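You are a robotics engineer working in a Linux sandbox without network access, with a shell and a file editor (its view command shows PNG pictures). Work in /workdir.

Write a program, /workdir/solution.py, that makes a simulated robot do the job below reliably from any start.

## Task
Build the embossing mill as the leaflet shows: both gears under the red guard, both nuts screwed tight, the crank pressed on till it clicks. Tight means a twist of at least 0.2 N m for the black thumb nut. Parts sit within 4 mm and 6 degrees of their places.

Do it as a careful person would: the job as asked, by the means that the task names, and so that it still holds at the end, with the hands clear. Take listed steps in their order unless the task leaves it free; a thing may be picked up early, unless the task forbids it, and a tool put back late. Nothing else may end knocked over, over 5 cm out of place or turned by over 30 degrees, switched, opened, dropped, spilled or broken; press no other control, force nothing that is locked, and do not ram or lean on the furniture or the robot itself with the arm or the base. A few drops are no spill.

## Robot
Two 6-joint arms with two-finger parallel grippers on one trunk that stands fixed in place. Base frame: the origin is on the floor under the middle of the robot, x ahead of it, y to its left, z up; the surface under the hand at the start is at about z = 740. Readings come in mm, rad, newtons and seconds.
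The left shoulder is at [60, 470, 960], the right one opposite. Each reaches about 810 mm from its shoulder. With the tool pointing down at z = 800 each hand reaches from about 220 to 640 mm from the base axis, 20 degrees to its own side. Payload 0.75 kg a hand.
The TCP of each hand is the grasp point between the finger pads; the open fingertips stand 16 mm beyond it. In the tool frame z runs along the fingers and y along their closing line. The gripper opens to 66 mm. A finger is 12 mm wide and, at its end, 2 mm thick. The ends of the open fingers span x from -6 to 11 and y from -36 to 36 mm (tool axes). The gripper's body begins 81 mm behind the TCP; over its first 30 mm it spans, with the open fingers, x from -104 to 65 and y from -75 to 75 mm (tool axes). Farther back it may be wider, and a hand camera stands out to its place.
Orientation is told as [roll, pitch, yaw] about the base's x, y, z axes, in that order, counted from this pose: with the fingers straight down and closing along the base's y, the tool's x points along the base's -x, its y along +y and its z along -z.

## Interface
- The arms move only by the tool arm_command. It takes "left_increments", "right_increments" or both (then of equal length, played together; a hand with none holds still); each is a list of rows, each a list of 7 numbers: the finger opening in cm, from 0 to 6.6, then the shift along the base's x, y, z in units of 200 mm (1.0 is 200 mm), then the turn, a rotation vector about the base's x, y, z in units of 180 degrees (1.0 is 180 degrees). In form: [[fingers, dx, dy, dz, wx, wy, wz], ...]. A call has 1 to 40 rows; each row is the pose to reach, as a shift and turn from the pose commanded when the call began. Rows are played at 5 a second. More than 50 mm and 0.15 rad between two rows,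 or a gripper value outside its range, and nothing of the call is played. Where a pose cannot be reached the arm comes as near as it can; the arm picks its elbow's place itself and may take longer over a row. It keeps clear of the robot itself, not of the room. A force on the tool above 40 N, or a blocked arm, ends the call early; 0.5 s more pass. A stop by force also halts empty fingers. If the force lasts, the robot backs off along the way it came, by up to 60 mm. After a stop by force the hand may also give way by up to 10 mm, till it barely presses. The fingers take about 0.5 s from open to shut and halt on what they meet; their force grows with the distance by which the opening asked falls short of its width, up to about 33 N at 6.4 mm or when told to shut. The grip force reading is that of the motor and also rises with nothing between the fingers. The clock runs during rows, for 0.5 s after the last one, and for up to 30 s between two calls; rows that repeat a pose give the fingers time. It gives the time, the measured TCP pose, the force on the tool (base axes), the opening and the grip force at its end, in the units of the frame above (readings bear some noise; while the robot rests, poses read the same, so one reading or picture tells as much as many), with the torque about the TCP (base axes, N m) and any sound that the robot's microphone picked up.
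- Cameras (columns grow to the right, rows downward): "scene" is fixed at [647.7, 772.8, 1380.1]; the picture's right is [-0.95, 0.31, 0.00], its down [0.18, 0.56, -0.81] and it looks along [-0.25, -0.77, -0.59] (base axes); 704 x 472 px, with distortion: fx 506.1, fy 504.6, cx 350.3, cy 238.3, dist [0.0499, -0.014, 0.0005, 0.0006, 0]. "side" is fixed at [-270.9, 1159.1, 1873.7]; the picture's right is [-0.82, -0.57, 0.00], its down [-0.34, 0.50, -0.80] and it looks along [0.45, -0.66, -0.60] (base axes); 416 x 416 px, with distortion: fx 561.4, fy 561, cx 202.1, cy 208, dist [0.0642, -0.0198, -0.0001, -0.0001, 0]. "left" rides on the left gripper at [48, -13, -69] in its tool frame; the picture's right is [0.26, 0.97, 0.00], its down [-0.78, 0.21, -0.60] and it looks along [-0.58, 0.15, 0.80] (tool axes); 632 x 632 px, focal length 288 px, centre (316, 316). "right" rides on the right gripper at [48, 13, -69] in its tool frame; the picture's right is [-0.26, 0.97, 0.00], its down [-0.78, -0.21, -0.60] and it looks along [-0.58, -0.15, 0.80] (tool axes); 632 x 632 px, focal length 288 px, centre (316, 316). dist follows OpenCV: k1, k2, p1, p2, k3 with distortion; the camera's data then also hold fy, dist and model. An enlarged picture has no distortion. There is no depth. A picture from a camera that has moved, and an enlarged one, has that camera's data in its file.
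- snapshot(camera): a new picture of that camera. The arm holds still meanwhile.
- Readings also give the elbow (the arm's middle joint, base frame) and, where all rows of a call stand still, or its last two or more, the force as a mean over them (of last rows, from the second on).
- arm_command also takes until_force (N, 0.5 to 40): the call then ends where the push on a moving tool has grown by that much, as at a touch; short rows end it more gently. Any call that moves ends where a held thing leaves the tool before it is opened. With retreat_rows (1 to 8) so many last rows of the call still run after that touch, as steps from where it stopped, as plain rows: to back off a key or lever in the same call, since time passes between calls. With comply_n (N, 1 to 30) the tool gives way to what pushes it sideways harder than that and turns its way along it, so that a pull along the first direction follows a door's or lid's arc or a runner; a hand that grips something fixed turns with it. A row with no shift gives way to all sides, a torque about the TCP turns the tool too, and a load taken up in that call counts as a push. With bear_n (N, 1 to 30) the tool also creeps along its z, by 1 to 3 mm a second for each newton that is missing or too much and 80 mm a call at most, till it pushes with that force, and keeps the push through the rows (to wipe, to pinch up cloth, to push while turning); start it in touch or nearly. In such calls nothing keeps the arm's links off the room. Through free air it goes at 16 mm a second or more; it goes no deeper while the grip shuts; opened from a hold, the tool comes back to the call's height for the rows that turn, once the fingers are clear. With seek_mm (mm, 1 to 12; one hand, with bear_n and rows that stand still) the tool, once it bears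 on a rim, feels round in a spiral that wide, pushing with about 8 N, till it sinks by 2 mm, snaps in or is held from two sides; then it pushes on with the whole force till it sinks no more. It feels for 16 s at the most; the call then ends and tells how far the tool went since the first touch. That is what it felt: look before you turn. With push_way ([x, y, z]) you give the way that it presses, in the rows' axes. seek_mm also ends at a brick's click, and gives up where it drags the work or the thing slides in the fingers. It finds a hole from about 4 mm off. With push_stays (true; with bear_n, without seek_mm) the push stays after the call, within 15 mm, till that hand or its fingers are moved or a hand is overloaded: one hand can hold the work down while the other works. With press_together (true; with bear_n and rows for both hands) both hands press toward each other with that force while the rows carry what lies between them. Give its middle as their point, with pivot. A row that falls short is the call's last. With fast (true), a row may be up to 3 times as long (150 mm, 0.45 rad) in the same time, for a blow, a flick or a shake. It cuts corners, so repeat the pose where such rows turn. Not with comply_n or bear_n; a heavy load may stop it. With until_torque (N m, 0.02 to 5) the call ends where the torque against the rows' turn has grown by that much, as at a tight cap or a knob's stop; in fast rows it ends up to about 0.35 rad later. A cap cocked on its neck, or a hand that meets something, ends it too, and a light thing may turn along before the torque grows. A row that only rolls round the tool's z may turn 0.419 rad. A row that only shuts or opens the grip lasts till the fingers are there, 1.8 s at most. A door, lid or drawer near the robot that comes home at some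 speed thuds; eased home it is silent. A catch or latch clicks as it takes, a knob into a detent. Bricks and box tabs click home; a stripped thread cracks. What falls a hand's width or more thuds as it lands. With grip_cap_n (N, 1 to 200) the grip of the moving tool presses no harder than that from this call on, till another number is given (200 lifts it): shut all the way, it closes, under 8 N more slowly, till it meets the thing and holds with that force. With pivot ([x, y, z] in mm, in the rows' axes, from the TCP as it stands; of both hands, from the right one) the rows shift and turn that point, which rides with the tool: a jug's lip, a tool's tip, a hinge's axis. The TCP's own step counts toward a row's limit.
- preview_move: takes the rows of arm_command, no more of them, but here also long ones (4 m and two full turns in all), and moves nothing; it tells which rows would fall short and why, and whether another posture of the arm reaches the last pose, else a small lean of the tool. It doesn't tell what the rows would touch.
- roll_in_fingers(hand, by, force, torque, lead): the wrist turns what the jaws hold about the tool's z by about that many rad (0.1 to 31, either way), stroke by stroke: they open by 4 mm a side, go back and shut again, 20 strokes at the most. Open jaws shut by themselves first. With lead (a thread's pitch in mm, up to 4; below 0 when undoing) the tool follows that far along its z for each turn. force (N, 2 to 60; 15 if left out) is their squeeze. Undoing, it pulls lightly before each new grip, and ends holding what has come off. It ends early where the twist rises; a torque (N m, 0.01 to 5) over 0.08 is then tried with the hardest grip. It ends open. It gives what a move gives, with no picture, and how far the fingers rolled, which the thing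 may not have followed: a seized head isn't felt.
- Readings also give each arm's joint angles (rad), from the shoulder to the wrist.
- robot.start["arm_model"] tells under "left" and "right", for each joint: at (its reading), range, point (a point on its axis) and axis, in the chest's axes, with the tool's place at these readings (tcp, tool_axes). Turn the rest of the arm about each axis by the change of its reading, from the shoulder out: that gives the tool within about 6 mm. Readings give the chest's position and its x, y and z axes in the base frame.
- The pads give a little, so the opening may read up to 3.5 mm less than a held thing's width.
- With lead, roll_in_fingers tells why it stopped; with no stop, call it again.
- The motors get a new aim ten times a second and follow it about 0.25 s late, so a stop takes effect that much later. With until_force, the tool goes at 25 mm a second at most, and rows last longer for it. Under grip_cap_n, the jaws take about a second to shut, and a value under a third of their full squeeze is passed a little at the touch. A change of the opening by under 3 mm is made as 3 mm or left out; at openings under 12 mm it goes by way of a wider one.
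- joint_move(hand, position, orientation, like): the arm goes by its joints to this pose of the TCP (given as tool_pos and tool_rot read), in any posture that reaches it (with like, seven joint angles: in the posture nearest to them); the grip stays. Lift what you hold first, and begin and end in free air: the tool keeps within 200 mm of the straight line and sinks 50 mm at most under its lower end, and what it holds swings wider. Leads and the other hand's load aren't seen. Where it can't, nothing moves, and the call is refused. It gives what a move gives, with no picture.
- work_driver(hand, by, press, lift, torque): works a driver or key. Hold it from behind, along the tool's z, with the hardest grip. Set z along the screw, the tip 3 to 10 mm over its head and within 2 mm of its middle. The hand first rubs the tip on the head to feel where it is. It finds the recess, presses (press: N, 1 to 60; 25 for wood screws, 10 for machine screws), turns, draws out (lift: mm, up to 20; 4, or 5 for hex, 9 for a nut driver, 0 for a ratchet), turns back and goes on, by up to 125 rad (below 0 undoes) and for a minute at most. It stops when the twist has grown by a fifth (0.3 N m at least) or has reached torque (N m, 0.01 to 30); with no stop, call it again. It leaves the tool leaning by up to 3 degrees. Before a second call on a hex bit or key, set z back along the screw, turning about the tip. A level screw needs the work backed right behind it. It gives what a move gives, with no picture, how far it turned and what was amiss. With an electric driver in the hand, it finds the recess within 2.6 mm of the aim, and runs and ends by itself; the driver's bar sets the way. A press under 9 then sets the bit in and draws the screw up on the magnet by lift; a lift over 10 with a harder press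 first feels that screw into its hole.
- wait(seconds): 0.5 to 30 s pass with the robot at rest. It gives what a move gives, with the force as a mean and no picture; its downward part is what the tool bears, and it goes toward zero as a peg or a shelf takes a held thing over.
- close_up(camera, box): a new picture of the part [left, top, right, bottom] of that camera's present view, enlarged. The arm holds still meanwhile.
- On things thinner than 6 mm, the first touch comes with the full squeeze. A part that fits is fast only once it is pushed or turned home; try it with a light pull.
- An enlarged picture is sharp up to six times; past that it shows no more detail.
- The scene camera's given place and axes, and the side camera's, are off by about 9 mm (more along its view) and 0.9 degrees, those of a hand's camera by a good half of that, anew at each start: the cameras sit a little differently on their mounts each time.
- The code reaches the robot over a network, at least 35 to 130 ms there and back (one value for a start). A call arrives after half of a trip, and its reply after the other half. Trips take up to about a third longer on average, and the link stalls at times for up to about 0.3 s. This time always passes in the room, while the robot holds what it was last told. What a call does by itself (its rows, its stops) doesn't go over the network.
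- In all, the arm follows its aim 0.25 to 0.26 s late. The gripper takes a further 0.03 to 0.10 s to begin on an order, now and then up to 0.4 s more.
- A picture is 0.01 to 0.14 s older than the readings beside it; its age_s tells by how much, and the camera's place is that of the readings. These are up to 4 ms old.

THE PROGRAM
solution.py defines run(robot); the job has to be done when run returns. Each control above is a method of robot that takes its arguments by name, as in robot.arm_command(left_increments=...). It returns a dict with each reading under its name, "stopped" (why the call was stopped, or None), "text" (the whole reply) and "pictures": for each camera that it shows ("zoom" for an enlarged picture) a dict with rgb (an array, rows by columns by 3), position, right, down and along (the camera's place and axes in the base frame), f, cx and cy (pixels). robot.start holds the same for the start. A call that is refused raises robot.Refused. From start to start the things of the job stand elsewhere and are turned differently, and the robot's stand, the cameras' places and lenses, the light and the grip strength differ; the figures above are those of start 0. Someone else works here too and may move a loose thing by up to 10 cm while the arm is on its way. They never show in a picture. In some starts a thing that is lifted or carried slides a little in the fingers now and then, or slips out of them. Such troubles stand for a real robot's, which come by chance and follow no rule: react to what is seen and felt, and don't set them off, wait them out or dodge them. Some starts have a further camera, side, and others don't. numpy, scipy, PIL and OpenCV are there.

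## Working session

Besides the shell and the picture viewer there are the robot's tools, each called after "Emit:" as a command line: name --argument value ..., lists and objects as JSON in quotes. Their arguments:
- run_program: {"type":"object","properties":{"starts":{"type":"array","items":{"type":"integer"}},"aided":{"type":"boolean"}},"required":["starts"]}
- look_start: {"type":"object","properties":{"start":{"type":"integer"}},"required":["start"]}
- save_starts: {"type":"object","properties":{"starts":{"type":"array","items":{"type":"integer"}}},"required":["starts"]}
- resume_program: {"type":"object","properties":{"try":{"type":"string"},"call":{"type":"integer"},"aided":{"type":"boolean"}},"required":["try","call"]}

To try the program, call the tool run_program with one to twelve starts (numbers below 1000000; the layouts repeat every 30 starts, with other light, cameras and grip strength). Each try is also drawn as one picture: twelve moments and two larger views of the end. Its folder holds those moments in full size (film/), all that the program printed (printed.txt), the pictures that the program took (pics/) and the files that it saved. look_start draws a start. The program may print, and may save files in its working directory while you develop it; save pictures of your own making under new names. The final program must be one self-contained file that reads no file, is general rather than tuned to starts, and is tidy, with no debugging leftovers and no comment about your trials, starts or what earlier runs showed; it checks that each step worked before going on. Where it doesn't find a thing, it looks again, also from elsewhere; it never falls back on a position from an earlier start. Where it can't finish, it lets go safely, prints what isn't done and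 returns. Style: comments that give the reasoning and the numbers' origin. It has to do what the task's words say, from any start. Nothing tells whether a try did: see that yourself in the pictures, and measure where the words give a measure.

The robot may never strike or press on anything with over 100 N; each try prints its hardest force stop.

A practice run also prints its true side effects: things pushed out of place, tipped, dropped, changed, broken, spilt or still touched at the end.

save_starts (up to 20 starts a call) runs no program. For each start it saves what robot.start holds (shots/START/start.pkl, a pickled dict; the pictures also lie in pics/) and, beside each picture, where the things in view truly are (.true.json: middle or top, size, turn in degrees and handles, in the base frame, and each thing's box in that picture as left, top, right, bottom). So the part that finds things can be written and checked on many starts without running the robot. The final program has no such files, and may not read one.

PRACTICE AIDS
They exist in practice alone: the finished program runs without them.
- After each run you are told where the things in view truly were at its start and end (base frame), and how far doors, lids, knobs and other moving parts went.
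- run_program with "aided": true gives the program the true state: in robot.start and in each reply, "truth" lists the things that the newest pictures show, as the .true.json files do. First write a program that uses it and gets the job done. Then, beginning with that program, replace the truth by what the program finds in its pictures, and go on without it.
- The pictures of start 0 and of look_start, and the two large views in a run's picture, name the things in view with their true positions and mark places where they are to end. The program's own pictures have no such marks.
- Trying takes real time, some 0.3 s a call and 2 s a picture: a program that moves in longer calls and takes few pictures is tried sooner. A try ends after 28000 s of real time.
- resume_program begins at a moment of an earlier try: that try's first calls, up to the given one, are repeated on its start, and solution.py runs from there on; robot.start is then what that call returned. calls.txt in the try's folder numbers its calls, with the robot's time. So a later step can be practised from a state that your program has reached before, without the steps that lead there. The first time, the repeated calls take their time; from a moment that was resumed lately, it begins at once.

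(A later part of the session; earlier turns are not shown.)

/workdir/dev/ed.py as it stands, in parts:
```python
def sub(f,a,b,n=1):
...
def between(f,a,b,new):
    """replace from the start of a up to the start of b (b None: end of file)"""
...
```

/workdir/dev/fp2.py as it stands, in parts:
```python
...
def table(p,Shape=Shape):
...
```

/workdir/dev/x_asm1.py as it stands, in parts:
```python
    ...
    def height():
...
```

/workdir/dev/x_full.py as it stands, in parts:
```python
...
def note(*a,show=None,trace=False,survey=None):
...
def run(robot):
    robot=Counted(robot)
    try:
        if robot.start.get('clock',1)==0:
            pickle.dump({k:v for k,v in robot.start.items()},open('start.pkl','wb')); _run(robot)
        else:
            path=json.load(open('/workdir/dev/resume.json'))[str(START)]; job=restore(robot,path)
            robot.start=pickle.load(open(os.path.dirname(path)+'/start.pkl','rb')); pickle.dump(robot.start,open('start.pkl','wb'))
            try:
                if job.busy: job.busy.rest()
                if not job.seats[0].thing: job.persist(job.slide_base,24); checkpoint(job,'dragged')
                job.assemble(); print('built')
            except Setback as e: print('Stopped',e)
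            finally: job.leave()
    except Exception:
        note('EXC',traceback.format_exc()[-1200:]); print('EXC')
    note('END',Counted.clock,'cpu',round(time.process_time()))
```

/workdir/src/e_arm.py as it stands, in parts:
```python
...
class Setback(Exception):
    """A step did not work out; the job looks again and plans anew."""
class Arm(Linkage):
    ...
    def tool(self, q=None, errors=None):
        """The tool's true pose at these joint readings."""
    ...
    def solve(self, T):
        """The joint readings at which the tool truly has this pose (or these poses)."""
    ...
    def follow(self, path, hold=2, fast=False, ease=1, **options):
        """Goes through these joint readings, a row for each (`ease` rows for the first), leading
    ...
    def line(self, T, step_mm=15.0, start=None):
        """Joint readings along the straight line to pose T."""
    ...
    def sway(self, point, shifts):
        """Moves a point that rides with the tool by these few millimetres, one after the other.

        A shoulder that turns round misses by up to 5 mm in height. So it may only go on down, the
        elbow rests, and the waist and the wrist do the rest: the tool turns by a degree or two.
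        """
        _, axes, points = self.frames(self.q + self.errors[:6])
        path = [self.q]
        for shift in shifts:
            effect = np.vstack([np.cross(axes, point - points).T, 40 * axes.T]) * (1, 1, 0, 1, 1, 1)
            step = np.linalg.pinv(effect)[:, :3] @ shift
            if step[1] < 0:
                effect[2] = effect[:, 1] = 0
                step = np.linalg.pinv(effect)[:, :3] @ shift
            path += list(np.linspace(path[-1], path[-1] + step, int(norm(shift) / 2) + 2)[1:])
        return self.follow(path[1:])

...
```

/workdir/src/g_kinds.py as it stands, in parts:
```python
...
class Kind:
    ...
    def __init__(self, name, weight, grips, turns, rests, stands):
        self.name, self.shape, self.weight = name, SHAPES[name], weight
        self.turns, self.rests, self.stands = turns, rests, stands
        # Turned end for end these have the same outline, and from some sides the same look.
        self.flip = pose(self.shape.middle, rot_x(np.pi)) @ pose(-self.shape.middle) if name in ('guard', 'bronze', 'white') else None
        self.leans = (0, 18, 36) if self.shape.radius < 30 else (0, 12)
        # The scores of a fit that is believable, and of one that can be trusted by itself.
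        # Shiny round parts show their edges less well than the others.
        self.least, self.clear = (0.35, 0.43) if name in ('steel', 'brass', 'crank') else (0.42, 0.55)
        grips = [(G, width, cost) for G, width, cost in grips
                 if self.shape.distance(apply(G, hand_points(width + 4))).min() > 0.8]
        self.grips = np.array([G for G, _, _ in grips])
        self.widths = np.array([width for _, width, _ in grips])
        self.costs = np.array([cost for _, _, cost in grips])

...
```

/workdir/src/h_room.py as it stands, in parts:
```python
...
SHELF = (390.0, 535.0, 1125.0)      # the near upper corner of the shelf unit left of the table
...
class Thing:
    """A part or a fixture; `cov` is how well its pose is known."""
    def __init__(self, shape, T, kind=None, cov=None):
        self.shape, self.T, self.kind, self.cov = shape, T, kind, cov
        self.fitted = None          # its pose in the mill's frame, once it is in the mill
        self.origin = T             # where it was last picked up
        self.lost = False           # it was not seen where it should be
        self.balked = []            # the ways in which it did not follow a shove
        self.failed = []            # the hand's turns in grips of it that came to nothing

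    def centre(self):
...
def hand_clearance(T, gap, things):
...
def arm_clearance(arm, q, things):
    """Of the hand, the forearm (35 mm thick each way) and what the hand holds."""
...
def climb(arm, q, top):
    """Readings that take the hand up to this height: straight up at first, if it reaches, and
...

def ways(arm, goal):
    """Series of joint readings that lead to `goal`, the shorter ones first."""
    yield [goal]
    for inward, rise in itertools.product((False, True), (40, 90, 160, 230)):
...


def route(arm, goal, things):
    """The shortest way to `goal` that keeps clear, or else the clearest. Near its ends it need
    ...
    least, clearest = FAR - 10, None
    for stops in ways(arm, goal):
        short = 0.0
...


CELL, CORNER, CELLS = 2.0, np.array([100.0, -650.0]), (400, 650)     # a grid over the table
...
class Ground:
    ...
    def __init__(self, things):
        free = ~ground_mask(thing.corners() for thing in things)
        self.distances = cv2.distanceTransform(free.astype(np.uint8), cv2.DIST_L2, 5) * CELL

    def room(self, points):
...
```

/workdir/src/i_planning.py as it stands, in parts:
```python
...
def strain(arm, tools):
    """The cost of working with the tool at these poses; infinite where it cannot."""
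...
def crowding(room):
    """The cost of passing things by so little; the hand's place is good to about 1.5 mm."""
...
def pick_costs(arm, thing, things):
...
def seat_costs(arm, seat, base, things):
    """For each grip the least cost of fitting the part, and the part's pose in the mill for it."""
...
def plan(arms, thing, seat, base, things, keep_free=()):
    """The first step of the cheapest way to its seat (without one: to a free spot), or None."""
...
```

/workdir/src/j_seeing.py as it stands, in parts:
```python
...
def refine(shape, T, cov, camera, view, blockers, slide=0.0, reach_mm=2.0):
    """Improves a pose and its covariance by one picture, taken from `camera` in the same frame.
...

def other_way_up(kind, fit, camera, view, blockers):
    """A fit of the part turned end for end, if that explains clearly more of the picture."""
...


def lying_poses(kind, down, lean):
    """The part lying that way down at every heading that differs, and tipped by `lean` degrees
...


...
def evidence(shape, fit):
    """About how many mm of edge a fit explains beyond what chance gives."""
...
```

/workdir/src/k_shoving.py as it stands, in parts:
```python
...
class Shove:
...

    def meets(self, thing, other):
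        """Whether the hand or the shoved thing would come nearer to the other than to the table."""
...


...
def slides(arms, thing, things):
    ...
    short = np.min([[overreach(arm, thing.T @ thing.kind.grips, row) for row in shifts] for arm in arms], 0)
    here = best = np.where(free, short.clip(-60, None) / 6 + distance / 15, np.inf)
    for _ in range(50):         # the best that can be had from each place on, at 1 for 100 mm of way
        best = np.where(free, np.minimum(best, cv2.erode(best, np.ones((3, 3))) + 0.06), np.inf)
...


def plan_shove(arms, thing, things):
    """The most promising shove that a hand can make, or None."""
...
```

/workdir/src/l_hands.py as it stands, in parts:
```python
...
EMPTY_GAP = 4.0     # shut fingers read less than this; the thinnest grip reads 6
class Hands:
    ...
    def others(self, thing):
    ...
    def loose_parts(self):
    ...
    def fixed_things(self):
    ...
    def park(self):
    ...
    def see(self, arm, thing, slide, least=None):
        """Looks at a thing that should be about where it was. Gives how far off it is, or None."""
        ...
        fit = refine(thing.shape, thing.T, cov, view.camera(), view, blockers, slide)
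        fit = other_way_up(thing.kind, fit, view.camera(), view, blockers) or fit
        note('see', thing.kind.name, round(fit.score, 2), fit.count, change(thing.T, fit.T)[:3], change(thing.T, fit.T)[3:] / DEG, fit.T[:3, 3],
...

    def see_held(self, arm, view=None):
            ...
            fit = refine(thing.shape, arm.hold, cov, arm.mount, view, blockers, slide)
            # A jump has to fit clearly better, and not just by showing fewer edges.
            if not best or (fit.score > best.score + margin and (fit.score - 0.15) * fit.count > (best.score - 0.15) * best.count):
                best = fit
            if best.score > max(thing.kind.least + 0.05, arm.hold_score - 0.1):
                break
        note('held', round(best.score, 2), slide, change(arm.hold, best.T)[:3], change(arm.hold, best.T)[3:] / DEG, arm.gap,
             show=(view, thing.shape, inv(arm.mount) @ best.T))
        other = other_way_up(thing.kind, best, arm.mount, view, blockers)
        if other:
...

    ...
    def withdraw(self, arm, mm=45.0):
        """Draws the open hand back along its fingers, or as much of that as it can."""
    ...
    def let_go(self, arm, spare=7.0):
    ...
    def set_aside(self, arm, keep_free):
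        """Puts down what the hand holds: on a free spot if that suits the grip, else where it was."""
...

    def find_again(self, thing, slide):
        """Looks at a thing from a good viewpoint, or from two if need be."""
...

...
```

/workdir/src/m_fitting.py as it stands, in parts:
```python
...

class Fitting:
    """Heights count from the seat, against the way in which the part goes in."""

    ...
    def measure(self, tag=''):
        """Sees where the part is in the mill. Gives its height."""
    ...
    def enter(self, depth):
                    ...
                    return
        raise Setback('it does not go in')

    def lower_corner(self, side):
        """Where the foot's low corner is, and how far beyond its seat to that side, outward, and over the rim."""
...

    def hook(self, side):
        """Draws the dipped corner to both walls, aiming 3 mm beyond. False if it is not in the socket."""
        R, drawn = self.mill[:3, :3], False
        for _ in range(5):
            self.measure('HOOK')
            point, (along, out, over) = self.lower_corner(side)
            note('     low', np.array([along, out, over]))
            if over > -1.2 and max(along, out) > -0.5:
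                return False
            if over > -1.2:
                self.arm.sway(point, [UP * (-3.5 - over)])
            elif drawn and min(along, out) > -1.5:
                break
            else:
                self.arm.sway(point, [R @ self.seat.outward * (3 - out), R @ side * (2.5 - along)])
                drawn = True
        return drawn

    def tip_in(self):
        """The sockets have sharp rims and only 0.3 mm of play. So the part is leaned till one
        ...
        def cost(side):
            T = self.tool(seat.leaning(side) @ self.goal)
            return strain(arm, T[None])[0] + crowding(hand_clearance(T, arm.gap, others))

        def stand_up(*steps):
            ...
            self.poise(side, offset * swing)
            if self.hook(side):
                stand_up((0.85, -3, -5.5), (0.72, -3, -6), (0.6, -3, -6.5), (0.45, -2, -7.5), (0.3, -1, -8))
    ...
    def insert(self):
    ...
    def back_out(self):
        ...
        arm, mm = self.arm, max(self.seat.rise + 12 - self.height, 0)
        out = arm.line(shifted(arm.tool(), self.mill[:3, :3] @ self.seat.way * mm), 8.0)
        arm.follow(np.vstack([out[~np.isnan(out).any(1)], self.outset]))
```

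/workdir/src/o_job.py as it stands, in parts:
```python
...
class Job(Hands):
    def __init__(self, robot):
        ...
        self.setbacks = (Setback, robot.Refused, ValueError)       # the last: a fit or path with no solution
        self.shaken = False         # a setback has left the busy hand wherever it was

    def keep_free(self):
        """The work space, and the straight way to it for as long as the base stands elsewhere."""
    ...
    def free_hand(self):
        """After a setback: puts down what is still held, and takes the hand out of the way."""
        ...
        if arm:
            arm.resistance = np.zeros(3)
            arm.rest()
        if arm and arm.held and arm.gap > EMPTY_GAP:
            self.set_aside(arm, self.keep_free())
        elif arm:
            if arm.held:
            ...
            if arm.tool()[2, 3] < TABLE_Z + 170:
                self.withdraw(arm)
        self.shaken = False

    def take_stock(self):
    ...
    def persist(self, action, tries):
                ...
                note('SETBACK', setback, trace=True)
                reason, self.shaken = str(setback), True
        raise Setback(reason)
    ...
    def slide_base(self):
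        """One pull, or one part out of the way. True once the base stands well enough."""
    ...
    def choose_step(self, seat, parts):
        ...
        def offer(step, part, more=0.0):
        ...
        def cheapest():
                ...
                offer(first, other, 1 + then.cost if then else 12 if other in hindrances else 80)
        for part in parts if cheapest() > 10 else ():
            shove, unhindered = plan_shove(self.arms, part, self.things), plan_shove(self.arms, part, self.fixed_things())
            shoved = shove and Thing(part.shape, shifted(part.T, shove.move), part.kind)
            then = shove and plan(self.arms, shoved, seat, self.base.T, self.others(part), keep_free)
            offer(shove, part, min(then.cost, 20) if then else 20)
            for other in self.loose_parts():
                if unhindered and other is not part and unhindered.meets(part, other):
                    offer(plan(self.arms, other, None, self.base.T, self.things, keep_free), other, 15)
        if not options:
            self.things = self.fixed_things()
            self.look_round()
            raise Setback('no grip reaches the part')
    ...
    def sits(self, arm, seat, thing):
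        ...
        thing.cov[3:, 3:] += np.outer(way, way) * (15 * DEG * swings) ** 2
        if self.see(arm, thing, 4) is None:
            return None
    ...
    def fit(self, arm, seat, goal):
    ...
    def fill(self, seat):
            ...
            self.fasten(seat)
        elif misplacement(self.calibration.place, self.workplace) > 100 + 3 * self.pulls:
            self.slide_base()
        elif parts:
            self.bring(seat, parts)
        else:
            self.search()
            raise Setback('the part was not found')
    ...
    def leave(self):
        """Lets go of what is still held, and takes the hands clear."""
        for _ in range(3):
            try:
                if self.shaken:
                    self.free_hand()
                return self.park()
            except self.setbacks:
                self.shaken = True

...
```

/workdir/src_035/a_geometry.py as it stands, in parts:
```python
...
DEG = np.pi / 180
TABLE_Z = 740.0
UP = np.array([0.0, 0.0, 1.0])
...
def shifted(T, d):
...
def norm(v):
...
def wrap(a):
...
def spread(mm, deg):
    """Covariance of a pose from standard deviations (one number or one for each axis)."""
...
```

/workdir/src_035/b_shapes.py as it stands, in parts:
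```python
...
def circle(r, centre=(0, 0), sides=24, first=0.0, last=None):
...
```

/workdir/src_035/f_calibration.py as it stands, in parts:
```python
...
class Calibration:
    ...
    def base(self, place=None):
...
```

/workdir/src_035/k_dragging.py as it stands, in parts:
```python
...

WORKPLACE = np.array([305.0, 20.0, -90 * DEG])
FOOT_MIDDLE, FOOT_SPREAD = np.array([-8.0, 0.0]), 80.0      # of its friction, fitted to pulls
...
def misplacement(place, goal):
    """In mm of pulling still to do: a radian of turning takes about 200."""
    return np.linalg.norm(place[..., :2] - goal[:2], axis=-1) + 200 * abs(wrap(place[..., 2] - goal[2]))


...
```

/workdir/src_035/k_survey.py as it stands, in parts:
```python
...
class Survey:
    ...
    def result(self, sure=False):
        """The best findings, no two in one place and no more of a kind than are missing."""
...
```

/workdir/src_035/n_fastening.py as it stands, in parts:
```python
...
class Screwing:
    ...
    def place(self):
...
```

```bash
cd /workdir; cp -r src src_036; cat > /tmp/e1.py <<'E'
import sys; sys.path.insert(0,'/workdir/dev')
from ed import *
# sway
sub('src/e_arm.py','''        A shoulder that turns round misses by up to 5 mm in height. So it may only go on down, the
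        elbow rests, and the waist and the wrist do the rest: the tool turns by a degree or two.
''','''        A shoulder that turns round misses by up to 5 mm in height. So it always goes on down, the
        elbow rests, and the waist and the wrist do the rest: the tool turns by a degree or two.
''')
sub('src/e_arm.py','''            if step[1] < 0:
                effect[2] = effect[:, 1] = 0
                step = np.linalg.pinv(effect)[:, :3] @ shift
''','''            if step[1] < 0.0015:
                effect[2] = effect[:, 1] = 0
                step = np.linalg.pinv(effect)[:, :3] @ shift
                step[1] = 0.0015
''')
between('src/m_fitting.py','    def hook(self, side):','    def tip_in(self):','''    def hook(self, side):
        """Bears down on the dipped corner and draws it to both walls, aiming 2 mm beyond them.
        False if it is not in the socket. A corner on the deck reads up to 1.2 mm below it."""
        R, drawn = self.mill[:3, :3], False
        self.arm.resistance = UP * BEARING_N
        for _ in range(5):
            self.measure('HOOK')
            point, (along, out, over) = self.lower_corner(side)
            note('     low', np.array([along, out, over]))
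            if over > -1.2 and max(along, out) > -0.5:
                return False
            if drawn and (over < -4.5 or (over < -2.2 and min(along, out) > -1.5)):
                break
            drawn = over < -1.2
            self.arm.sway(point, [-1.5 * UP] + [R @ self.seat.outward * (2 - out), R @ side * (2 - along)] * int(drawn))
        return drawn

''')
sub('src/m_fitting.py','''            return strain(arm, T[None])[0] + crowding(hand_clearance(T, arm.gap, others))
''','''            away = self.mill[:3, :3] @ side @ (T[:3, 3] - arm.shoulder) > 0     # reaching out, the hand tends to rise
            return strain(arm, T[None])[0] + crowding(hand_clearance(T, arm.gap, others)) + 0.5 * away
''')
between('src/m_fitting.py','''            if self.hook(side):''','''        raise Setback('it does not go in')

    def lower(''','''            hooked = self.hook(side)
            if hooked:
                arm.resistance = BEARING_N * (UP - 0.4 * self.mill[:3, :3] @ (seat.outward + side))
                stand_up(*[(share, -1, 5 * share - 8.5) for share in np.arange(0.9, 0.25, -0.1)])
            arm.resistance = np.zeros(3)
            if hooked and self.measure('TIPPED') < seat.rise - 3 and norm(self.aside) < 3.5:
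                stand_up((0.2, 0, -9), (0.1, 0, -11), (0, 0, -12), (0, 0, -13.5))
                self.measure('STOOD')
                return
''')
sub('src/m_fitting.py','''class Fitting:
''','''BEARING_N = 4.5     # the arm gives 1 mm a newton, so this keeps a part down through its misses


class Fitting:
''')
sub('src/m_fitting.py','''        out = arm.line(shifted(arm.tool(), self.mill''','''        arm.resistance = np.zeros(3)
        out = arm.line(shifted(arm.tool(), self.mill''')
# held jumps
sub('src/l_hands.py','''            # A jump has to fit clearly better, and not just by showing fewer edges.
            if not best or (fit.score > best.score + margin and (fit.score - 0.15) * fit.count > (best.score - 0.15) * best.count):
                best = fit
''','''            # A jump has to fit clearly better, and not just by showing fewer edges.
            if not best or (fit.score > best.score + margin and (
                    best.score < thing.kind.least or fit.score * fit.count > (1 + 2 * margin) * best.score * best.count)):
                best = fit
''')
# flips
between('src/j_seeing.py','def other_way_up(','def lying_poses','''def other_way_up(thing, fit, camera, view, blockers):
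    """A fit of the part turned end for end, once that has explained more of its recent pictures."""
    kind = thing.kind
    if kind.flip is not None:
        other = refine(kind.shape, fit.T @ kind.flip, spread(1, 1), camera, view, blockers)
        if max(fit.score, other.score) > kind.clear:
            thing.sureness = min(thing.sureness + np.log((evidence(kind.shape, fit) + 20) / (evidence(kind.shape, other) + 20)), 0.8)
            note('  flip', kind.name, round(fit.score, 2), fit.count, round(other.score, 2), other.count, thing.sureness)
            if thing.sureness < -0.1:
                thing.sureness *= -1
                return other
    return None


''')
sub('src/l_hands.py','other_way_up(thing.kind, fit,','other_way_up(thing, fit,')
sub('src/l_hands.py','other_way_up(thing.kind, best,','other_way_up(thing, best,')
sub('src/h_room.py','''        self.balked = [] ''','''        self.sureness = 0.0         # log odds that it is not end for end
        self.balked = [] ''')
# sits
sub('src/g_kinds.py','''        grips = [(G, width, cost) for G, width, cost in grips
''','''        # The large flat parts score 0.65 or more in their seats, and up to 0.55 lying across them.
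        self.seated = 0.6 if name in ('plate', 'guard', 'table') else self.least
        grips = [(G, width, cost) for G, width, cost in grips
''')
sub('src/o_job.py','if self.see(arm, thing, 4) is None:','if self.see(arm, thing, 4, seat.kind.seated) is None:')
# workplace
sub('src/k_dragging.py','WORKPLACE = np.array([305.0, 20.0, -90 * DEG])','WORKPLACE = np.array([300.0, 28.0, -87 * DEG])')
sub('src/k_dragging.py','''    """In mm of pulling still to do: a radian of turning takes about 200."""
    return np.linalg.norm(place[..., :2] - goal[:2], axis=-1) + 200 * abs(wrap(place[..., 2] - goal[2]))
''','''    """In mm of pulling still to do: a radian of turning takes about 200. Too far out counts
    extra, since from x = 340 on no hand can reach round to the far feed table."""
    return (np.linalg.norm(place[..., :2] - goal[:2], axis=-1) + 200 * abs(wrap(place[..., 2] - goal[2]))
            + 1.5 * (place[..., 0] - 318).clip(0, None))
''')
sub('src/o_job.py','''        elif misplacement(self.calibration.place, self.workplace) > 100 + 3 * self.pulls:
            self.slide_base()
''','''        elif misplacement(self.calibration.place, self.workplace) > 100 + 3 * self.pulls:
            self.slide_base()
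        elif seat.foot and all(np.isinf(seat_costs(arm, seat, self.base.T, self.fixed_things())[0].min()) for arm in self.arms):
            self.pulls = 0
            self.slide_base()
''')
# shoves
between('src/o_job.py','''        for part in parts if cheapest() > 10 else ():''','''        if not options:''','''        for part in parts if cheapest() > 10 else ():
            if min(pick_costs(arm, part, self.fixed_things()).min() for arm in self.arms) < 1:
                continue        # it is within easy reach as it is
            shove, unhindered = plan_shove(self.arms, part, self.things), plan_shove(self.arms, part, self.fixed_things())
            then = shove and plan(self.arms, shove.result(part), seat, self.base.T, self.others(part), keep_free)
            offer(shove, part, min(then.cost, 20) if then else 20)
            for other in self.loose_parts():
                if unhindered and other is not part and unhindered.meets(part, other):
                    ahead = [unhindered.result(part, times) for times in (0.5, 1, 1.5, 2)]
                    offer(plan(self.arms, other, None, self.base.T, self.things, keep_free + ahead), other, 15)
''')
sub('src/k_shoving.py','''    def meets(self, thing, other):''','''    def result(self, thing, times=1.0):
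        return Thing(thing.shape, shifted(thing.T, self.move * times), thing.kind)

    def meets(self, thing, other):''')
sub('src/k_shoving.py','''    here = best = np.where(free, short.clip(-60, None) / 6 + distance / 15, np.inf)
''','''    shelf = (thing.centre() + shifts - SHELF + 100)[..., :2].min(2).clip(0, None)        # where the palm lacks room
    here = best = np.where(free, short.clip(-60, None) / 6 + distance / 15 + shelf / 10, np.inf)
''')
# routes
between('src/h_room.py','def ways(arm, goal):','def route(','''def sidestep(arm, q, things):
    """Readings up to 40 mm to one side, where there is the most room."""
    steps = arm.solve(np.array([shifted(arm.tool(q), np.r_[way, 15]) for way in circle(40.0, sides=8)]))
    return max([q] + [step for step in steps if abs(step - q).max() < 0.5], key=lambda step: arm_clearance(arm, step, things))


def ways(arm, goal, things):
    """Series of joint readings that lead to `goal`, the shorter ones first."""
    yield [goal]
    for aside in (False, True):
        first, last = (sidestep(arm, q, things) if aside else q for q in (arm.q, goal))
        for inward, rise in itertools.product((False, True), (40, 90, 160, 230)):
            top = max(arm.tool()[2, 3], arm.tool(goal)[2, 3]) + rise
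            up, down = [first] + climb(arm, first, top), climb(arm, last, top)[::-1] + [last]
            # A wrist that turns sweeps wide, and has the most room over the middle of the table.
            waist = max(first[0], last[0], 0.6)
            yield up + [np.r_[waist, q[1:]] for q in (up[-1], down[0]) if inward] + down + [goal]


''')
sub('src/h_room.py','in ways(arm, goal):','in ways(arm, goal, things):')
sub('src/h_room.py','cv2.DIST_L2, 5) * CELL','cv2.DIST_L2, 5).clip(0, 1000) * CELL')
sub('src/l_hands.py','''    def find_again(self''','''    def set_down(self, arm):
        """Lowers what the hand holds right where it is, for when there is no way to a better place."""
        path = arm.line(shifted(arm.tool(), UP * (TABLE_Z - arm.tool()[2, 3])), 3.0)
        least = min(arm_clearance(arm, arm.q, self.things) - 1.5, -1)
        arm.follow(np.array([arm.q, *itertools.takewhile(lambda q: arm_clearance(arm, q, self.things) > least, path)]))
        arm.held.lost = True
        self.let_go(arm)
        self.withdraw(arm)

    def find_again(self''')
sub('src/o_job.py','''        if arm and arm.held and arm.gap > EMPTY_GAP:
            self.set_aside(arm, self.keep_free())
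''','''        self.shaken += 1
        if arm and arm.held and arm.gap > EMPTY_GAP and self.shaken > 3:
            self.set_down(arm)
        elif arm and arm.held and arm.gap > EMPTY_GAP:
            self.set_aside(arm, self.keep_free())
''')
sub('src/o_job.py','''                self.withdraw(arm)
        self.shaken = False
''','''                self.withdraw(arm)
        self.shaken = 0
''')
sub('src/o_job.py','''        self.shaken = False         # a setback has left the busy hand wherever it was''','''        self.shaken = 0             # setbacks in a row that have left the busy hand wherever it was''')
sub('src/o_job.py','''        self.shaken += 1
        if arm and arm.held and arm.gap > EMPTY_GAP and self.shaken > 3:''','''        if arm and arm.held and arm.gap > EMPTY_GAP and self.shaken > 3:''')
sub('src/o_job.py','reason, self.shaken = str(setback), True','reason, self.shaken = str(setback), self.shaken + 1')
sub('src/o_job.py','''        for _ in range(3):
            try:
                if self.shaken:
                    self.free_hand()
                return self.park()
            except self.setbacks:
                self.shaken = True''','''        for _ in range(6):
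            try:
                if self.shaken:
                    self.free_hand()
                return self.park()
            except self.setbacks:
                self.shaken += 1''')
E
python3 /tmp/e1.py; python3 dev/build.py dev/x_full.py dev/x_tip.py; python3 dev/lint.py; sed -n '/def tip_in/,/def lower(/p' src/m_fitting.py
```

```text
undefined set()
unknown attrs set()
unused {'SURVEYS'} {'persistent_load', 'persistent_id'}
    def tip_in(self):
        """The sockets have sharp rims and only 0.3 mm of play. So the part is leaned till one
        corner of its foot hangs 3 mm lower than the next, that corner is dipped in and drawn into
        the socket's own, and the part is stood up as it sinks. This forgives 3 mm each way."""
        arm, seat, others = self.arm, self.seat, self.hands.others(self.thing)

        def cost(side):
            T = self.tool(seat.leaning(side) @ self.goal)
            away = self.mill[:3, :3] @ side @ (T[:3, 3] - arm.shoulder) > 0     # reaching out, the hand tends to rise
            return strain(arm, T[None])[0] + crowding(hand_clearance(T, arm.gap, others)) + 0.5 * away

        def stand_up(*steps):
            self.move([shifted(seat.leaning(side, *step) @ self.goal, offset * swing) for step in steps])

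        side = min(seat.sides, key=cost)
        note('side', side, cost(side), cost(-side))
        # Pictures tell least well how far the part has swung between the fingers, so later
        # tries aim to one side and the other.
        swing = unit(np.cross((self.goal @ inv(arm.hold))[:3, 1], UP))
        for offset in (0, 0, 0, 2.5, -2.5):
            self.poise(side, offset * swing)
            hooked = self.hook(side)
            if hooked:
                arm.resistance = BEARING_N * (UP - 0.4 * self.mill[:3, :3] @ (seat.outward + side))
                stand_up(*[(share, -1, 5 * share - 8.5) for share in np.arange(0.9, 0.25, -0.1)])
            arm.resistance = np.zeros(3)
            if hooked and self.measure('TIPPED') < seat.rise - 3 and norm(self.aside) < 3.5:
                stand_up((0.2, 0, -9), (0.1, 0, -11), (0, 0, -12), (0, 0, -13.5))
                self.measure('STOOD')
                return
        raise Setback('it does not go in')

    def lower(self, height):
```

Emit:
run_program --starts '[180,183,184,190,192,193,194,199,203,205]'

```text
start 180: the program ran to its end; ended at 639 s after 387 calls; force stops 0; side effects: none; picture: runs/037_start180/film.png
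truly, at the start (base frame, mm): mill base middle [494.0, 2.0, 798.0], turned -119.0 degrees; bronze bearing middle [295.0, 151.0, 747.0], turned -53.0 degrees; bronze bearing middle [556.0, 299.0, 755.0], turned 61.0 degrees; black spacer bearing middle [460.0, 300.0, 763.0], turned -48.0 degrees; black spacer bearing middle [553.0, 247.0, 763.0], turned 152.0 degrees; white top bearing middle [343.0, 201.0, 749.0], turned -89.0 degrees; white top bearing middle [636.0, 158.0, 757.0], turned -129.0 degrees; plain steel roller middle [427.0, -254.0, 769.0], turned 165.0 degrees; engraved brass roller middle [489.0, -280.0, 769.0], turned 165.0 degrees; top plate middle [578.0, -285.0, 760.0], turned -105.0 degrees; feed table middle [632.0, 356.0, 778.0], turned -89.0 degrees; feed table middle [633.0, 261.0, 778.0], turned -89.0 degrees; gear guard middle [562.0, 371.0, 797.0], turned 109.0 degrees; black thumb nut middle [447.0, 395.0, 755.0], turned -108.0 degrees; black thumb nut middle [585.0, 157.0, 755.0], turned -58.0 degrees; crank middle [543.0, -411.0, 758.0], turned -15.0 degrees
truly, at the end (base frame, mm): mill base middle [302.0, 39.0, 798.0], turned -89.0 degrees; bronze bearing middle [305.0, 419.0, 747.0], turned -90.0 degrees; bronze bearing middle [556.0, 299.0, 755.0], turned 61.0 degrees; black spacer bearing middle [460.0, 300.0, 763.0], turned -48.0 degrees; black spacer bearing middle [553.0, 247.0, 763.0], turned 152.0 degrees; white top bearing middle [343.0, 201.0, 749.0], turned -89.0 degrees; white top bearing middle [636.0, 158.0, 757.0], turned -129.0 degrees; plain steel roller middle [427.0, -254.0, 769.0], turned 165.0 degrees; engraved brass roller middle [489.0, -280.0, 769.0], turned 165.0 degrees; top plate middle [578.0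, -285.0, 760.0], turned -105.0 degrees; feed table middle [352.0, 29.0, 775.0], turned 91.0 degrees; feed table middle [253.0, 28.0, 775.0], turned -89.0 degrees; gear guard middle [301.0, 95.0, 794.0], turned -89.0 degrees; black thumb nut middle [447.0, 395.0, 755.0], turned -108.0 degrees; black thumb nut middle [585.0, 157.0, 755.0], turned -58.0 degrees; crank middle [543.0, -411.0, 758.0], turned -15.0 degrees
The embossing mill is built.

start 183: the program ran to its end; ended at 1196 s after 697 calls; force stops 1, the hardest at 40 N; side effects: none; picture: runs/037_start183/film.png
truly, at the start (base frame, mm): mill base middle [451.0, 15.0, 798.0], turned 40.0 degrees; bronze bearing middle [391.0, 156.0, 747.0], turned -15.0 degrees; bronze bearing middle [589.0, 247.0, 755.0], turned -50.0 degrees; black spacer bearing middle [252.0, 144.0, 755.0], turned 31.0 degrees; black spacer bearing middle [547.0, 239.0, 763.0], turned 3.0 degrees; white top bearing middle [485.0, 271.0, 757.0], turned 8.0 degrees; white top bearing middle [548.0, 316.0, 757.0], turned 59.0 degrees; plain steel roller middle [432.0, -261.0, 769.0], turned 173.0 degrees; engraved brass roller middle [498.0, -279.0, 769.0], turned 173.0 degrees; top plate middle [587.0, -271.0, 760.0], turned -97.0 degrees; feed table middle [642.0, 361.0, 778.0], turned -87.0 degrees; feed table middle [678.0, 273.0, 778.0], turned -110.0 degrees; gear guard middle [665.0, 80.0, 749.0], turned -143.0 degrees; black thumb nut middle [302.0, 167.0, 747.0], turned 120.0 degrees; black thumb nut middle [537.0, 398.0, 755.0], turned -44.0 degrees; crank middle [569.0, -401.0, 758.0], turned -7.0 degrees
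truly, at the end (base frame, mm): mill base middle [290.0, 10.0, 798.0], turned -85.0 degrees; bronze bearing middle [391.0, 156.0, 747.0], turned -15.0 degrees; bronze bearing middle [589.0, 247.0, 755.0], turned -50.0 degrees; black spacer bearing middle [307.0, 370.0, 755.0], turned 68.0 degrees; black spacer bearing middle [547.0, 239.0, 763.0], turned 3.0 degrees; white top bearing middle [485.0, 271.0, 757.0], turned 8.0 degrees; white top bearing middle [548.0, 316.0, 757.0], turned 59.0 degrees; plain steel roller middle [432.0, -261.0, 769.0], turned 173.0 degrees; engraved brass roller middle [498.0, -279.0, 769.0], turned 173.0 degrees; top plate middle [587.0, -271.0, 760.0], turned -97.0 degrees; feed table middle [341.0, 4.0, 775.0], turned 95.0 degrees; feed table middle [357.0, 449.0, 770.0], turned 90.0 degrees; gear guard middle [285.0, 66.0, 794.0], turned -85.0 degrees; black thumb nut middle [302.0, 167.0, 747.0], turned 120.0 degrees; black thumb nut middle [537.0, 398.0, 755.0], turned -44.0 degrees; crank middle [569.0, -401.0, 758.0], turned -7.0 degrees
Stopped, because it does not show in the fingers. Not done: bronze, bronze, steel, spacer, spacer, brass, white, white, plate, nut, nut, table, crank.

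start 184: the program ran to its end; ended at 781 s after 472 calls; force stops 0; side effects: none; picture: runs/037_start184/film.png
truly, at the start (base frame, mm): mill base middle [470.0, -26.0, 798.0], turned -65.0 degrees; bronze bearing middle [432.0, 142.0, 755.0], turned -48.0 degrees; bronze bearing middle [513.0, 125.0, 752.0], turned 146.0 degrees; black spacer bearing middle [387.0, 188.0, 750.0], turned 50.0 degrees; black spacer bearing middle [528.0, 402.0, 760.0], turned -47.0 degrees; white top bearing middle [466.0, 248.0, 757.0], turned -37.0 degrees; white top bearing middle [543.0, 316.0, 757.0], turned -55.0 degrees; plain steel roller middle [456.0, -251.0, 769.0], turned 179.0 degrees; engraved brass roller middle [523.0, -261.0, 769.0], turned 179.0 degrees; top plate middle [611.0, -244.0, 760.0], turned -91.0 degrees; feed table middle [727.0, 284.0, 760.0], turned 11.0 degrees; feed table middle [580.0, 235.0, 778.0], turned -83.0 degrees; gear guard middle [687.0, 214.0, 754.0], turned 155.0 degrees; black thumb nut middle [465.0, 375.0, 755.0], turned 130.0 degrees; black thumb nut middle [490.0, 191.0, 755.0], turned -48.0 degrees; crank middle [608.0, -374.0, 758.0], turned -1.0 degrees
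truly, at the end (base frame, mm): mill base middle [313.0, 37.0, 798.0], turned -87.0 degrees; bronze bearing middle [432.0, 142.0, 755.0], turned -48.0 degrees; bronze bearing middle [513.0, 125.0, 752.0], turned 146.0 degrees; black spacer bearing middle [387.0, 188.0, 750.0], turned 50.0 degrees; black spacer bearing middle [528.0, 402.0, 760.0], turned -47.0 degrees; white top bearing middle [466.0, 248.0, 757.0], turned -37.0 degrees; white top bearing middle [543.0, 316.0, 757.0], turned -55.0 degrees; plain steel roller middle [456.0, -251.0, 769.0], turned 179.0 degrees; engraved brass roller middle [523.0, -261.0, 769.0], turned 179.0 degrees; top plate middle [611.0, -244.0, 760.0], turned -91.0 degrees; feed table middle [263.0, 24.0, 775.0], turned -87.0 degrees; feed table middle [364.0, 29.0, 775.0], turned 93.0 degrees; gear guard middle [310.0, 94.0, 794.0], turned -87.0 degrees; black thumb nut middle [465.0, 375.0, 755.0], turned 130.0 degrees; black thumb nut middle [490.0, 191.0, 755.0], turned -48.0 degrees; crank middle [608.0, -374.0, 758.0], turned -1.0 degrees
The embossing mill is built.

start 190: the program ran to its end; ended at 798 s after 465 calls; force stops 1, the hardest at 40 N; side effects: none; picture: runs/037_start190/film.png
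truly, at the start (base frame, mm): mill base middle [562.0, -46.0, 798.0], turned 80.0 degrees; bronze bearing middle [419.0, 150.0, 755.0], turned 23.0 degrees; bronze bearing middle [553.0, 179.0, 755.0], turned -22.0 degrees; black spacer bearing middle [342.0, 134.0, 755.0], turned 34.0 degrees; black spacer bearing middle [564.0, 121.0, 760.0], turned 147.0 degrees; white top bearing middle [426.0, 234.0, 757.0], turned 22.0 degrees; white top bearing middle [542.0, 379.0, 757.0], turned 37.0 degrees; plain steel roller middle [471.0, -259.0, 769.0], turned 179.0 degrees; engraved brass roller middle [538.0, -269.0, 769.0], turned 179.0 degrees; top plate middle [626.0, -252.0, 760.0], turned -91.0 degrees; feed table middle [656.0, 442.0, 755.0], turned -173.0 degrees; feed table middle [669.0, 225.0, 778.0], turned -153.0 degrees; gear guard middle [515.0, 246.0, 797.0], turned 116.0 degrees; black thumb nut middle [364.0, 238.0, 747.0], turned 165.0 degrees; black thumb nut middle [573.0, 256.0, 755.0], turned -79.0 degrees; crank middle [622.0, -383.0, 758.0], turned -1.0 degrees
truly, at the end (base frame, mm): mill base middle [304.0, 23.0, 798.0], turned -81.0 degrees; bronze bearing middle [419.0, 150.0, 755.0], turned 23.0 degrees; bronze bearing middle [553.0, 179.0, 755.0], turned -22.0 degrees; black spacer bearing middle [276.0, 214.0, 755.0], turned 44.0 degrees; black spacer bearing middle [564.0, 121.0, 760.0], turned 147.0 degrees; white top bearing middle [426.0, 234.0, 757.0], turned 22.0 degrees; white top bearing middle [542.0, 379.0, 757.0], turned 37.0 degrees; plain steel roller middle [471.0, -259.0, 769.0], turned 179.0 degrees; engraved brass roller middle [538.0, -269.0, 769.0], turned 179.0 degrees; top plate middle [626.0, -252.0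, 760.0], turned -91.0 degrees; feed table middle [355.0, 21.0, 775.0], turned 99.0 degrees; feed table middle [256.0, 6.0, 775.0], turned -81.0 degrees; gear guard middle [296.0, 79.0, 794.0], turned -81.0 degrees; black thumb nut middle [364.0, 238.0, 747.0], turned 165.0 degrees; black thumb nut middle [573.0, 256.0, 755.0], turned -79.0 degrees; crank middle [622.0, -383.0, 758.0], turned -1.0 degrees
The embossing mill is built.

start 192: the program ran to its end; ended at 893 s after 555 calls; force stops 1, the hardest at 40 N; side effects: none; picture: runs/037_start192/film.png
truly, at the start (base frame, mm): mill base middle [619.0, -111.0, 798.0], turned 1.0 degrees; bronze bearing middle [461.0, 86.0, 755.0], turned 93.0 degrees; bronze bearing middle [605.0, 160.0, 755.0], turned -161.0 degrees; black spacer bearing middle [359.0, 109.0, 755.0], turned -13.0 degrees; black spacer bearing middle [568.0, 293.0, 763.0], turned -25.0 degrees; white top bearing middle [487.0, 251.0, 757.0], turned -6.0 degrees; white top bearing middle [544.0, 347.0, 756.0], turned 153.0 degrees; plain steel roller middle [484.0, -304.0, 769.0], turned 175.0 degrees; engraved brass roller middle [550.0, -319.0, 769.0], turned 175.0 degrees; top plate middle [638.0, -307.0, 760.0], turned -95.0 degrees; feed table middle [647.0, 380.0, 755.0], turned 0.0 degrees; feed table middle [763.0, 282.0, 755.0], turned -81.0 degrees; gear guard middle [573.0, 235.0, 797.0], turned 0.0 degrees; black thumb nut middle [414.0, 79.0, 747.0], turned 123.0 degrees; black thumb nut middle [629.0, 257.0, 755.0], turned -107.0 degrees; crank middle [626.0, -437.0, 758.0], turned -5.0 degrees
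truly, at the end (base frame, mm): mill base middle [285.0, 35.0, 798.0], turned -88.0 degrees; bronze bearing middle [461.0, 86.0, 755.0], turned 93.0 degrees; bronze bearing middle [605.0, 160.0, 755.0], turned -161.0 degrees; black spacer bearing middle [347.0, 329.0, 755.0], turned 68.0 degrees; black spacer bearing middle [568.0, 293.0, 763.0], turned -25.0 degrees; white top bearing middle [487.0, 251.0, 757.0], turned -6.0 degrees; white top bearing middle [544.0, 347.0, 756.0], turned 153.0 degrees; plain steel roller middle [484.0, -304.0, 769.0], turned 175.0 degrees; engraved brass roller middle [550.0, -319.0, 769.0], turned 175.0 degrees; top plate middle [638.0, -307.0, 760.0], turned -95.0 degrees; feed table middle [336.0, 26.0, 775.0], turned -88.0 degrees; feed table middle [790.0, 314.0, 755.0], turned -107.0 degrees; gear guard middle [284.0, 91.0, 794.0], turned -88.0 degrees; black thumb nut middle [414.0, 79.0, 747.0], turned 123.0 degrees; black thumb nut middle [629.0, 257.0, 755.0], turned -107.0 degrees; crank middle [626.0, -437.0, 758.0], turned -5.0 degrees
Stopped, because no grip reaches the part. Not done: bronze, bronze, steel, spacer, spacer, brass, white, white, plate, nut, nut, table, crank.

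start 193: the program ran to its end; ended at 651 s after 400 calls; force stops 0; side effects: none; picture: runs/037_start193/film.png
truly, at the start (base frame, mm): mill base middle [541.0, -10.0, 798.0], turned -118.0 degrees; bronze bearing middle [458.0, 290.0, 755.0], turned -59.0 degrees; bronze bearing middle [553.0, 380.0, 755.0], turned 15.0 degrees; black spacer bearing middle [374.0, 143.0, 755.0], turned 74.0 degrees; black spacer bearing middle [562.0, 198.0, 763.0], turned -174.0 degrees; white top bearing middle [404.0, 212.0, 754.0], turned 85.0 degrees; white top bearing middle [518.0, 216.0, 757.0], turned -113.0 degrees; plain steel roller middle [430.0, -258.0, 769.0], turned -175.0 degrees; engraved brass roller middle [497.0, -261.0, 769.0], turned -175.0 degrees; top plate middle [582.0, -235.0, 760.0], turned -85.0 degrees; feed table middle [525.0, 294.0, 778.0], turned 1.0 degrees; feed table middle [661.0, 276.0, 778.0], turned -88.0 degrees; gear guard middle [627.0, 122.0, 754.0], turned 68.0 degrees; black thumb nut middle [465.0, 338.0, 755.0], turned -142.0 degrees; black thumb nut middle [598.0, 350.0, 755.0], turned -43.0 degrees; crank middle [593.0, -365.0, 758.0], turned 5.0 degrees
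truly, at the end (base frame, mm): mill base middle [300.0, 33.0, 798.0], turned -83.0 degrees; bronze bearing middle [458.0, 290.0, 755.0], turned -59.0 degrees; bronze bearing middle [553.0, 380.0, 755.0], turned 15.0 degrees; black spacer bearing middle [296.0, 322.0, 755.0], turned 68.0 degrees; black spacer bearing middle [562.0, 198.0, 763.0], turned -175.0 degrees; white top bearing middle [404.0, 212.0, 754.0], turned 85.0 degrees; white top bearing middle [518.0, 216.0, 757.0], turned -113.0 degrees; plain steel roller middle [430.0, -258.0, 769.0], turned -175.0 degrees; engraved brass roller middle [497.0, -261.0, 769.0], turned -175.0 degrees; top plate middle [582.0, -235.0, 760.0], turned -85.0 degrees; feed table middle [351.0, 29.0, 775.0], turned -83.0 degrees; feed table middle [252.0, 16.0, 775.0], turned -83.0 degrees; gear guard middle [293.0, 89.0, 794.0], turned -82.0 degrees; black thumb nut middle [465.0, 338.0, 755.0], turned -142.0 degrees; black thumb nut middle [598.0, 350.0, 755.0], turned -43.0 degrees; crank middle [593.0, -365.0, 758.0], turned 5.0 degrees
The embossing mill is built.

start 194: the program ran to its end; ended at 727 s after 427 calls; force stops 0; side effects: none; picture: runs/037_start194/film.png
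truly, at the start (base frame, mm): mill base middle [576.0, -35.0, 798.0], turned 90.0 degrees; bronze bearing middle [310.0, 191.0, 747.0], turned -9.0 degrees; bronze bearing middle [549.0, 148.0, 755.0], turned -95.0 degrees; black spacer bearing middle [473.0, 200.0, 763.0], turned -17.0 degrees; black spacer bearing middle [561.0, 282.0, 763.0], turned -99.0 degrees; white top bearing middle [487.0, 352.0, 757.0], turned -77.0 degrees; white top bearing middle [568.0, 367.0, 757.0], turned 147.0 degrees; plain steel roller middle [464.0, -234.0, 769.0], turned 174.0 degrees; engraved brass roller middle [529.0, -250.0, 769.0], turned 174.0 degrees; top plate middle [618.0, -240.0, 760.0], turned -96.0 degrees; feed table middle [632.0, 350.0, 778.0], turned -90.0 degrees; feed table middle [667.0, 261.0, 778.0], turned -9.0 degrees; gear guard middle [605.0, 81.0, 759.0], turned 90.0 degrees; black thumb nut middle [365.0, 190.0, 747.0], turned -17.0 degrees; black thumb nut middle [505.0, 301.0, 755.0], turned 163.0 degrees; crank middle [603.0, -371.0, 758.0], turned -6.0 degrees
truly, at the end (base frame, mm): mill base middle [292.0, 15.0, 798.0], turned -86.0 degrees; bronze bearing middle [310.0, 191.0, 747.0], turned -9.0 degrees; bronze bearing middle [549.0, 148.0, 755.0], turned -95.0 degrees; black spacer bearing middle [473.0, 200.0, 763.0], turned -16.0 degrees; black spacer bearing middle [561.0, 282.0, 763.0], turned -99.0 degrees; white top bearing middle [487.0, 352.0, 757.0], turned -77.0 degrees; white top bearing middle [568.0, 367.0, 757.0], turned 147.0 degrees; plain steel roller middle [464.0, -234.0, 769.0], turned 174.0 degrees; engraved brass roller middle [529.0, -250.0, 769.0], turned 174.0 degrees; top plate middle [618.0, -240.0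, 760.0], turned -96.0 degrees; feed table middle [343.0, 8.0, 775.0], turned 94.0 degrees; feed table middle [243.0, 1.0, 775.0], turned 94.0 degrees; gear guard middle [288.0, 71.0, 794.0], turned -86.0 degrees; black thumb nut middle [365.0, 190.0, 747.0], turned -17.0 degrees; black thumb nut middle [505.0, 301.0, 755.0], turned 163.0 degrees; crank middle [603.0, -371.0, 758.0], turned -6.0 degrees
The embossing mill is built.

start 199: the program ran to its end; ended at 793 s after 514 calls; force stops 0; side effects: none; picture: runs/037_start199/film.png
truly, at the start (base frame, mm): mill base middle [470.0, -129.0, 798.0], turned -20.0 degrees; bronze bearing middle [404.0, 72.0, 753.0], turned 90.0 degrees; bronze bearing middle [566.0, 126.0, 755.0], turned 35.0 degrees; black spacer bearing middle [316.0, 63.0, 755.0], turned -4.0 degrees; black spacer bearing middle [563.0, 26.0, 760.0], turned 3.0 degrees; white top bearing middle [462.0, 115.0, 757.0], turned 40.0 degrees; white top bearing middle [507.0, 20.0, 750.0], turned -74.0 degrees; plain steel roller middle [427.0, -379.0, 769.0], turned 175.0 degrees; engraved brass roller middle [493.0, -394.0, 769.0], turned 175.0 degrees; top plate middle [581.0, -383.0, 760.0], turned -95.0 degrees; feed table middle [641.0, 84.0, 778.0], turned 56.0 degrees; feed table middle [714.0, 176.0, 760.0], turned -168.0 degrees; gear guard middle [549.0, 183.0, 797.0], turned -123.0 degrees; black thumb nut middle [373.0, 131.0, 747.0], turned 67.0 degrees; black thumb nut middle [678.0, 248.0, 751.0], turned -169.0 degrees; crank middle [569.0, -514.0, 758.0], turned -5.0 degrees
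truly, at the end (base frame, mm): mill base middle [295.0, 12.0, 798.0], turned -84.0 degrees; bronze bearing middle [270.0, 375.0, 747.0], turned 67.0 degrees; bronze bearing middle [566.0, 126.0, 755.0], turned 35.0 degrees; black spacer bearing middle [297.0, 247.0, 755.0], turned 44.0 degrees; black spacer bearing middle [563.0, 26.0, 760.0], turned 3.0 degrees; white top bearing middle [462.0, 115.0, 757.0], turned 40.0 degrees; white top bearing middle [507.0, 20.0, 750.0], turned -74.0 degrees; plain steel roller middle [427.0, -379.0, 769.0], turned 175.0 degrees; engraved brass roller middle [493.0, -394.0, 769.0], turned 175.0 degrees; top plate middle [581.0, -383.0, 760.0], turned -95.0 degrees; feed table middle [346.0, 7.0, 775.0], turned 96.0 degrees; feed table middle [246.0, -3.0, 775.0], turned -84.0 degrees; gear guard middle [289.0, 69.0, 794.0], turned -84.0 degrees; black thumb nut middle [389.0, 405.0, 747.0], turned 113.0 degrees; black thumb nut middle [678.0, 248.0, 751.0], turned -169.0 degrees; crank middle [569.0, -514.0, 758.0], turned -5.0 degrees
The embossing mill is built.

start 203: the program ran to its end; ended at 708 s after 434 calls; force stops 0; side effects: none; picture: runs/037_start203/film.png
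truly, at the start (base frame, mm): mill base middle [550.0, -10.0, 798.0], turned 170.0 degrees; bronze bearing middle [415.0, 141.0, 755.0], turned 66.0 degrees; bronze bearing middle [548.0, 213.0, 755.0], turned -91.0 degrees; black spacer bearing middle [354.0, 131.0, 755.0], turned -4.0 degrees; black spacer bearing middle [558.0, 163.0, 763.0], turned 159.0 degrees; white top bearing middle [482.0, 123.0, 754.0], turned 35.0 degrees; white top bearing middle [695.0, 370.0, 750.0], turned -31.0 degrees; plain steel roller middle [443.0, -281.0, 769.0], turned 175.0 degrees; engraved brass roller middle [508.0, -297.0, 769.0], turned 175.0 degrees; top plate middle [597.0, -286.0, 760.0], turned -95.0 degrees; feed table middle [603.0, 382.0, 778.0], turned 83.0 degrees; feed table middle [598.0, 283.0, 778.0], turned -105.0 degrees; gear guard middle [733.0, 330.0, 765.0], turned 79.0 degrees; black thumb nut middle [436.0, 405.0, 749.0], turned -167.0 degrees; black thumb nut middle [628.0, 196.0, 755.0], turned 88.0 degrees; crank middle [584.0, -416.0, 758.0], turned -5.0 degrees
truly, at the end (base frame, mm): mill base middle [324.0, 37.0, 798.0], turned -89.0 degrees; bronze bearing middle [352.0, 204.0, 747.0], turned 45.0 degrees; bronze bearing middle [548.0, 213.0, 755.0], turned -91.0 degrees; black spacer bearing middle [292.0, 254.0, 755.0], turned 45.0 degrees; black spacer bearing middle [558.0, 163.0, 763.0], turned 159.0 degrees; white top bearing middle [482.0, 123.0, 754.0], turned 35.0 degrees; white top bearing middle [296.0, 180.0, 750.0], turned -180.0 degrees; plain steel roller middle [443.0, -281.0, 769.0], turned 175.0 degrees; engraved brass roller middle [508.0, -297.0, 769.0], turned 175.0 degrees; top plate middle [597.0, -286.0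, 760.0], turned -95.0 degrees; feed table middle [273.0, 391.0, 770.0], turned 68.0 degrees; feed table middle [343.0, 310.0, 770.0], turned -113.0 degrees; gear guard middle [733.0, 312.0, 749.0], turned 159.0 degrees; black thumb nut middle [436.0, 405.0, 749.0], turned -167.0 degrees; black thumb nut middle [628.0, 196.0, 755.0], turned 88.0 degrees; crank middle [584.0, -416.0, 758.0], turned -5.0 degrees
Stopped, because no grip reaches the part. Not done: bronze, bronze, steel, spacer, spacer, brass, white, white, plate, nut, nut, guard, table, table, crank.

start 205: the program ran to its end; ended at 622 s after 386 calls; force stops 0; side effects: none; picture: runs/037_start205/film.png
truly, at the start (base frame, mm): mill base middle [465.0, -42.0, 798.0], turned -59.0 degrees; bronze bearing middle [424.0, 104.0, 755.0], turned -102.0 degrees; bronze bearing middle [495.0, 169.0, 755.0], turned -175.0 degrees; black spacer bearing middle [298.0, 118.0, 755.0], turned 22.0 degrees; black spacer bearing middle [613.0, 80.0, 760.0], turned 152.0 degrees; white top bearing middle [445.0, 245.0, 757.0], turned -90.0 degrees; white top bearing middle [510.0, 245.0, 757.0], turned -90.0 degrees; plain steel roller middle [457.0, -273.0, 769.0], turned 159.0 degrees; engraved brass roller middle [517.0, -305.0, 769.0], turned 159.0 degrees; top plate middle [605.0, -318.0, 760.0], turned -111.0 degrees; feed table middle [713.0, 284.0, 760.0], turned -28.0 degrees; feed table middle [564.0, 238.0, 778.0], turned 100.0 degrees; gear guard middle [563.0, 156.0, 797.0], turned 40.0 degrees; black thumb nut middle [470.0, 293.0, 755.0], turned -174.0 degrees; black thumb nut middle [514.0, 355.0, 749.0], turned 85.0 degrees; crank middle [558.0, -440.0, 758.0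], turned -21.0 degrees
truly, at the end (base frame, mm): mill base middle [288.0, 25.0, 798.0], turned -86.0 degrees; bronze bearing middle [424.0, 104.0, 755.0], turned -103.0 degrees; bronze bearing middle [495.0, 169.0, 755.0], turned -175.0 degrees; black spacer bearing middle [298.0, 251.0, 755.0], turned 44.0 degrees; black spacer bearing middle [613.0, 80.0, 760.0], turned 152.0 degrees; white top bearing middle [445.0, 245.0, 757.0], turned -90.0 degrees; white top bearing middle [510.0, 245.0, 757.0], turned -90.0 degrees; plain steel roller middle [457.0, -273.0, 769.0], turned 159.0 degrees; engraved brass roller middle [517.0, -305.0, 769.0], turned 159.0 degrees; top plate middle [605.0, -318.0, 760.0], turned -111.0 degrees; feed table middle [239.0, 12.0, 775.0], turned 94.0 degrees; feed table middle [339.0, 19.0, 775.0], turned -86.0 degrees; gear guard middle [284.0, 82.0, 794.0], turned -86.0 degrees; black thumb nut middle [470.0, 293.0, 755.0], turned -174.0 degrees; black thumb nut middle [514.0, 355.0, 749.0], turned 85.0 degrees; crank middle [558.0, -440.0, 758.0], turned -21.0 degrees
The embossing mill is built.
```

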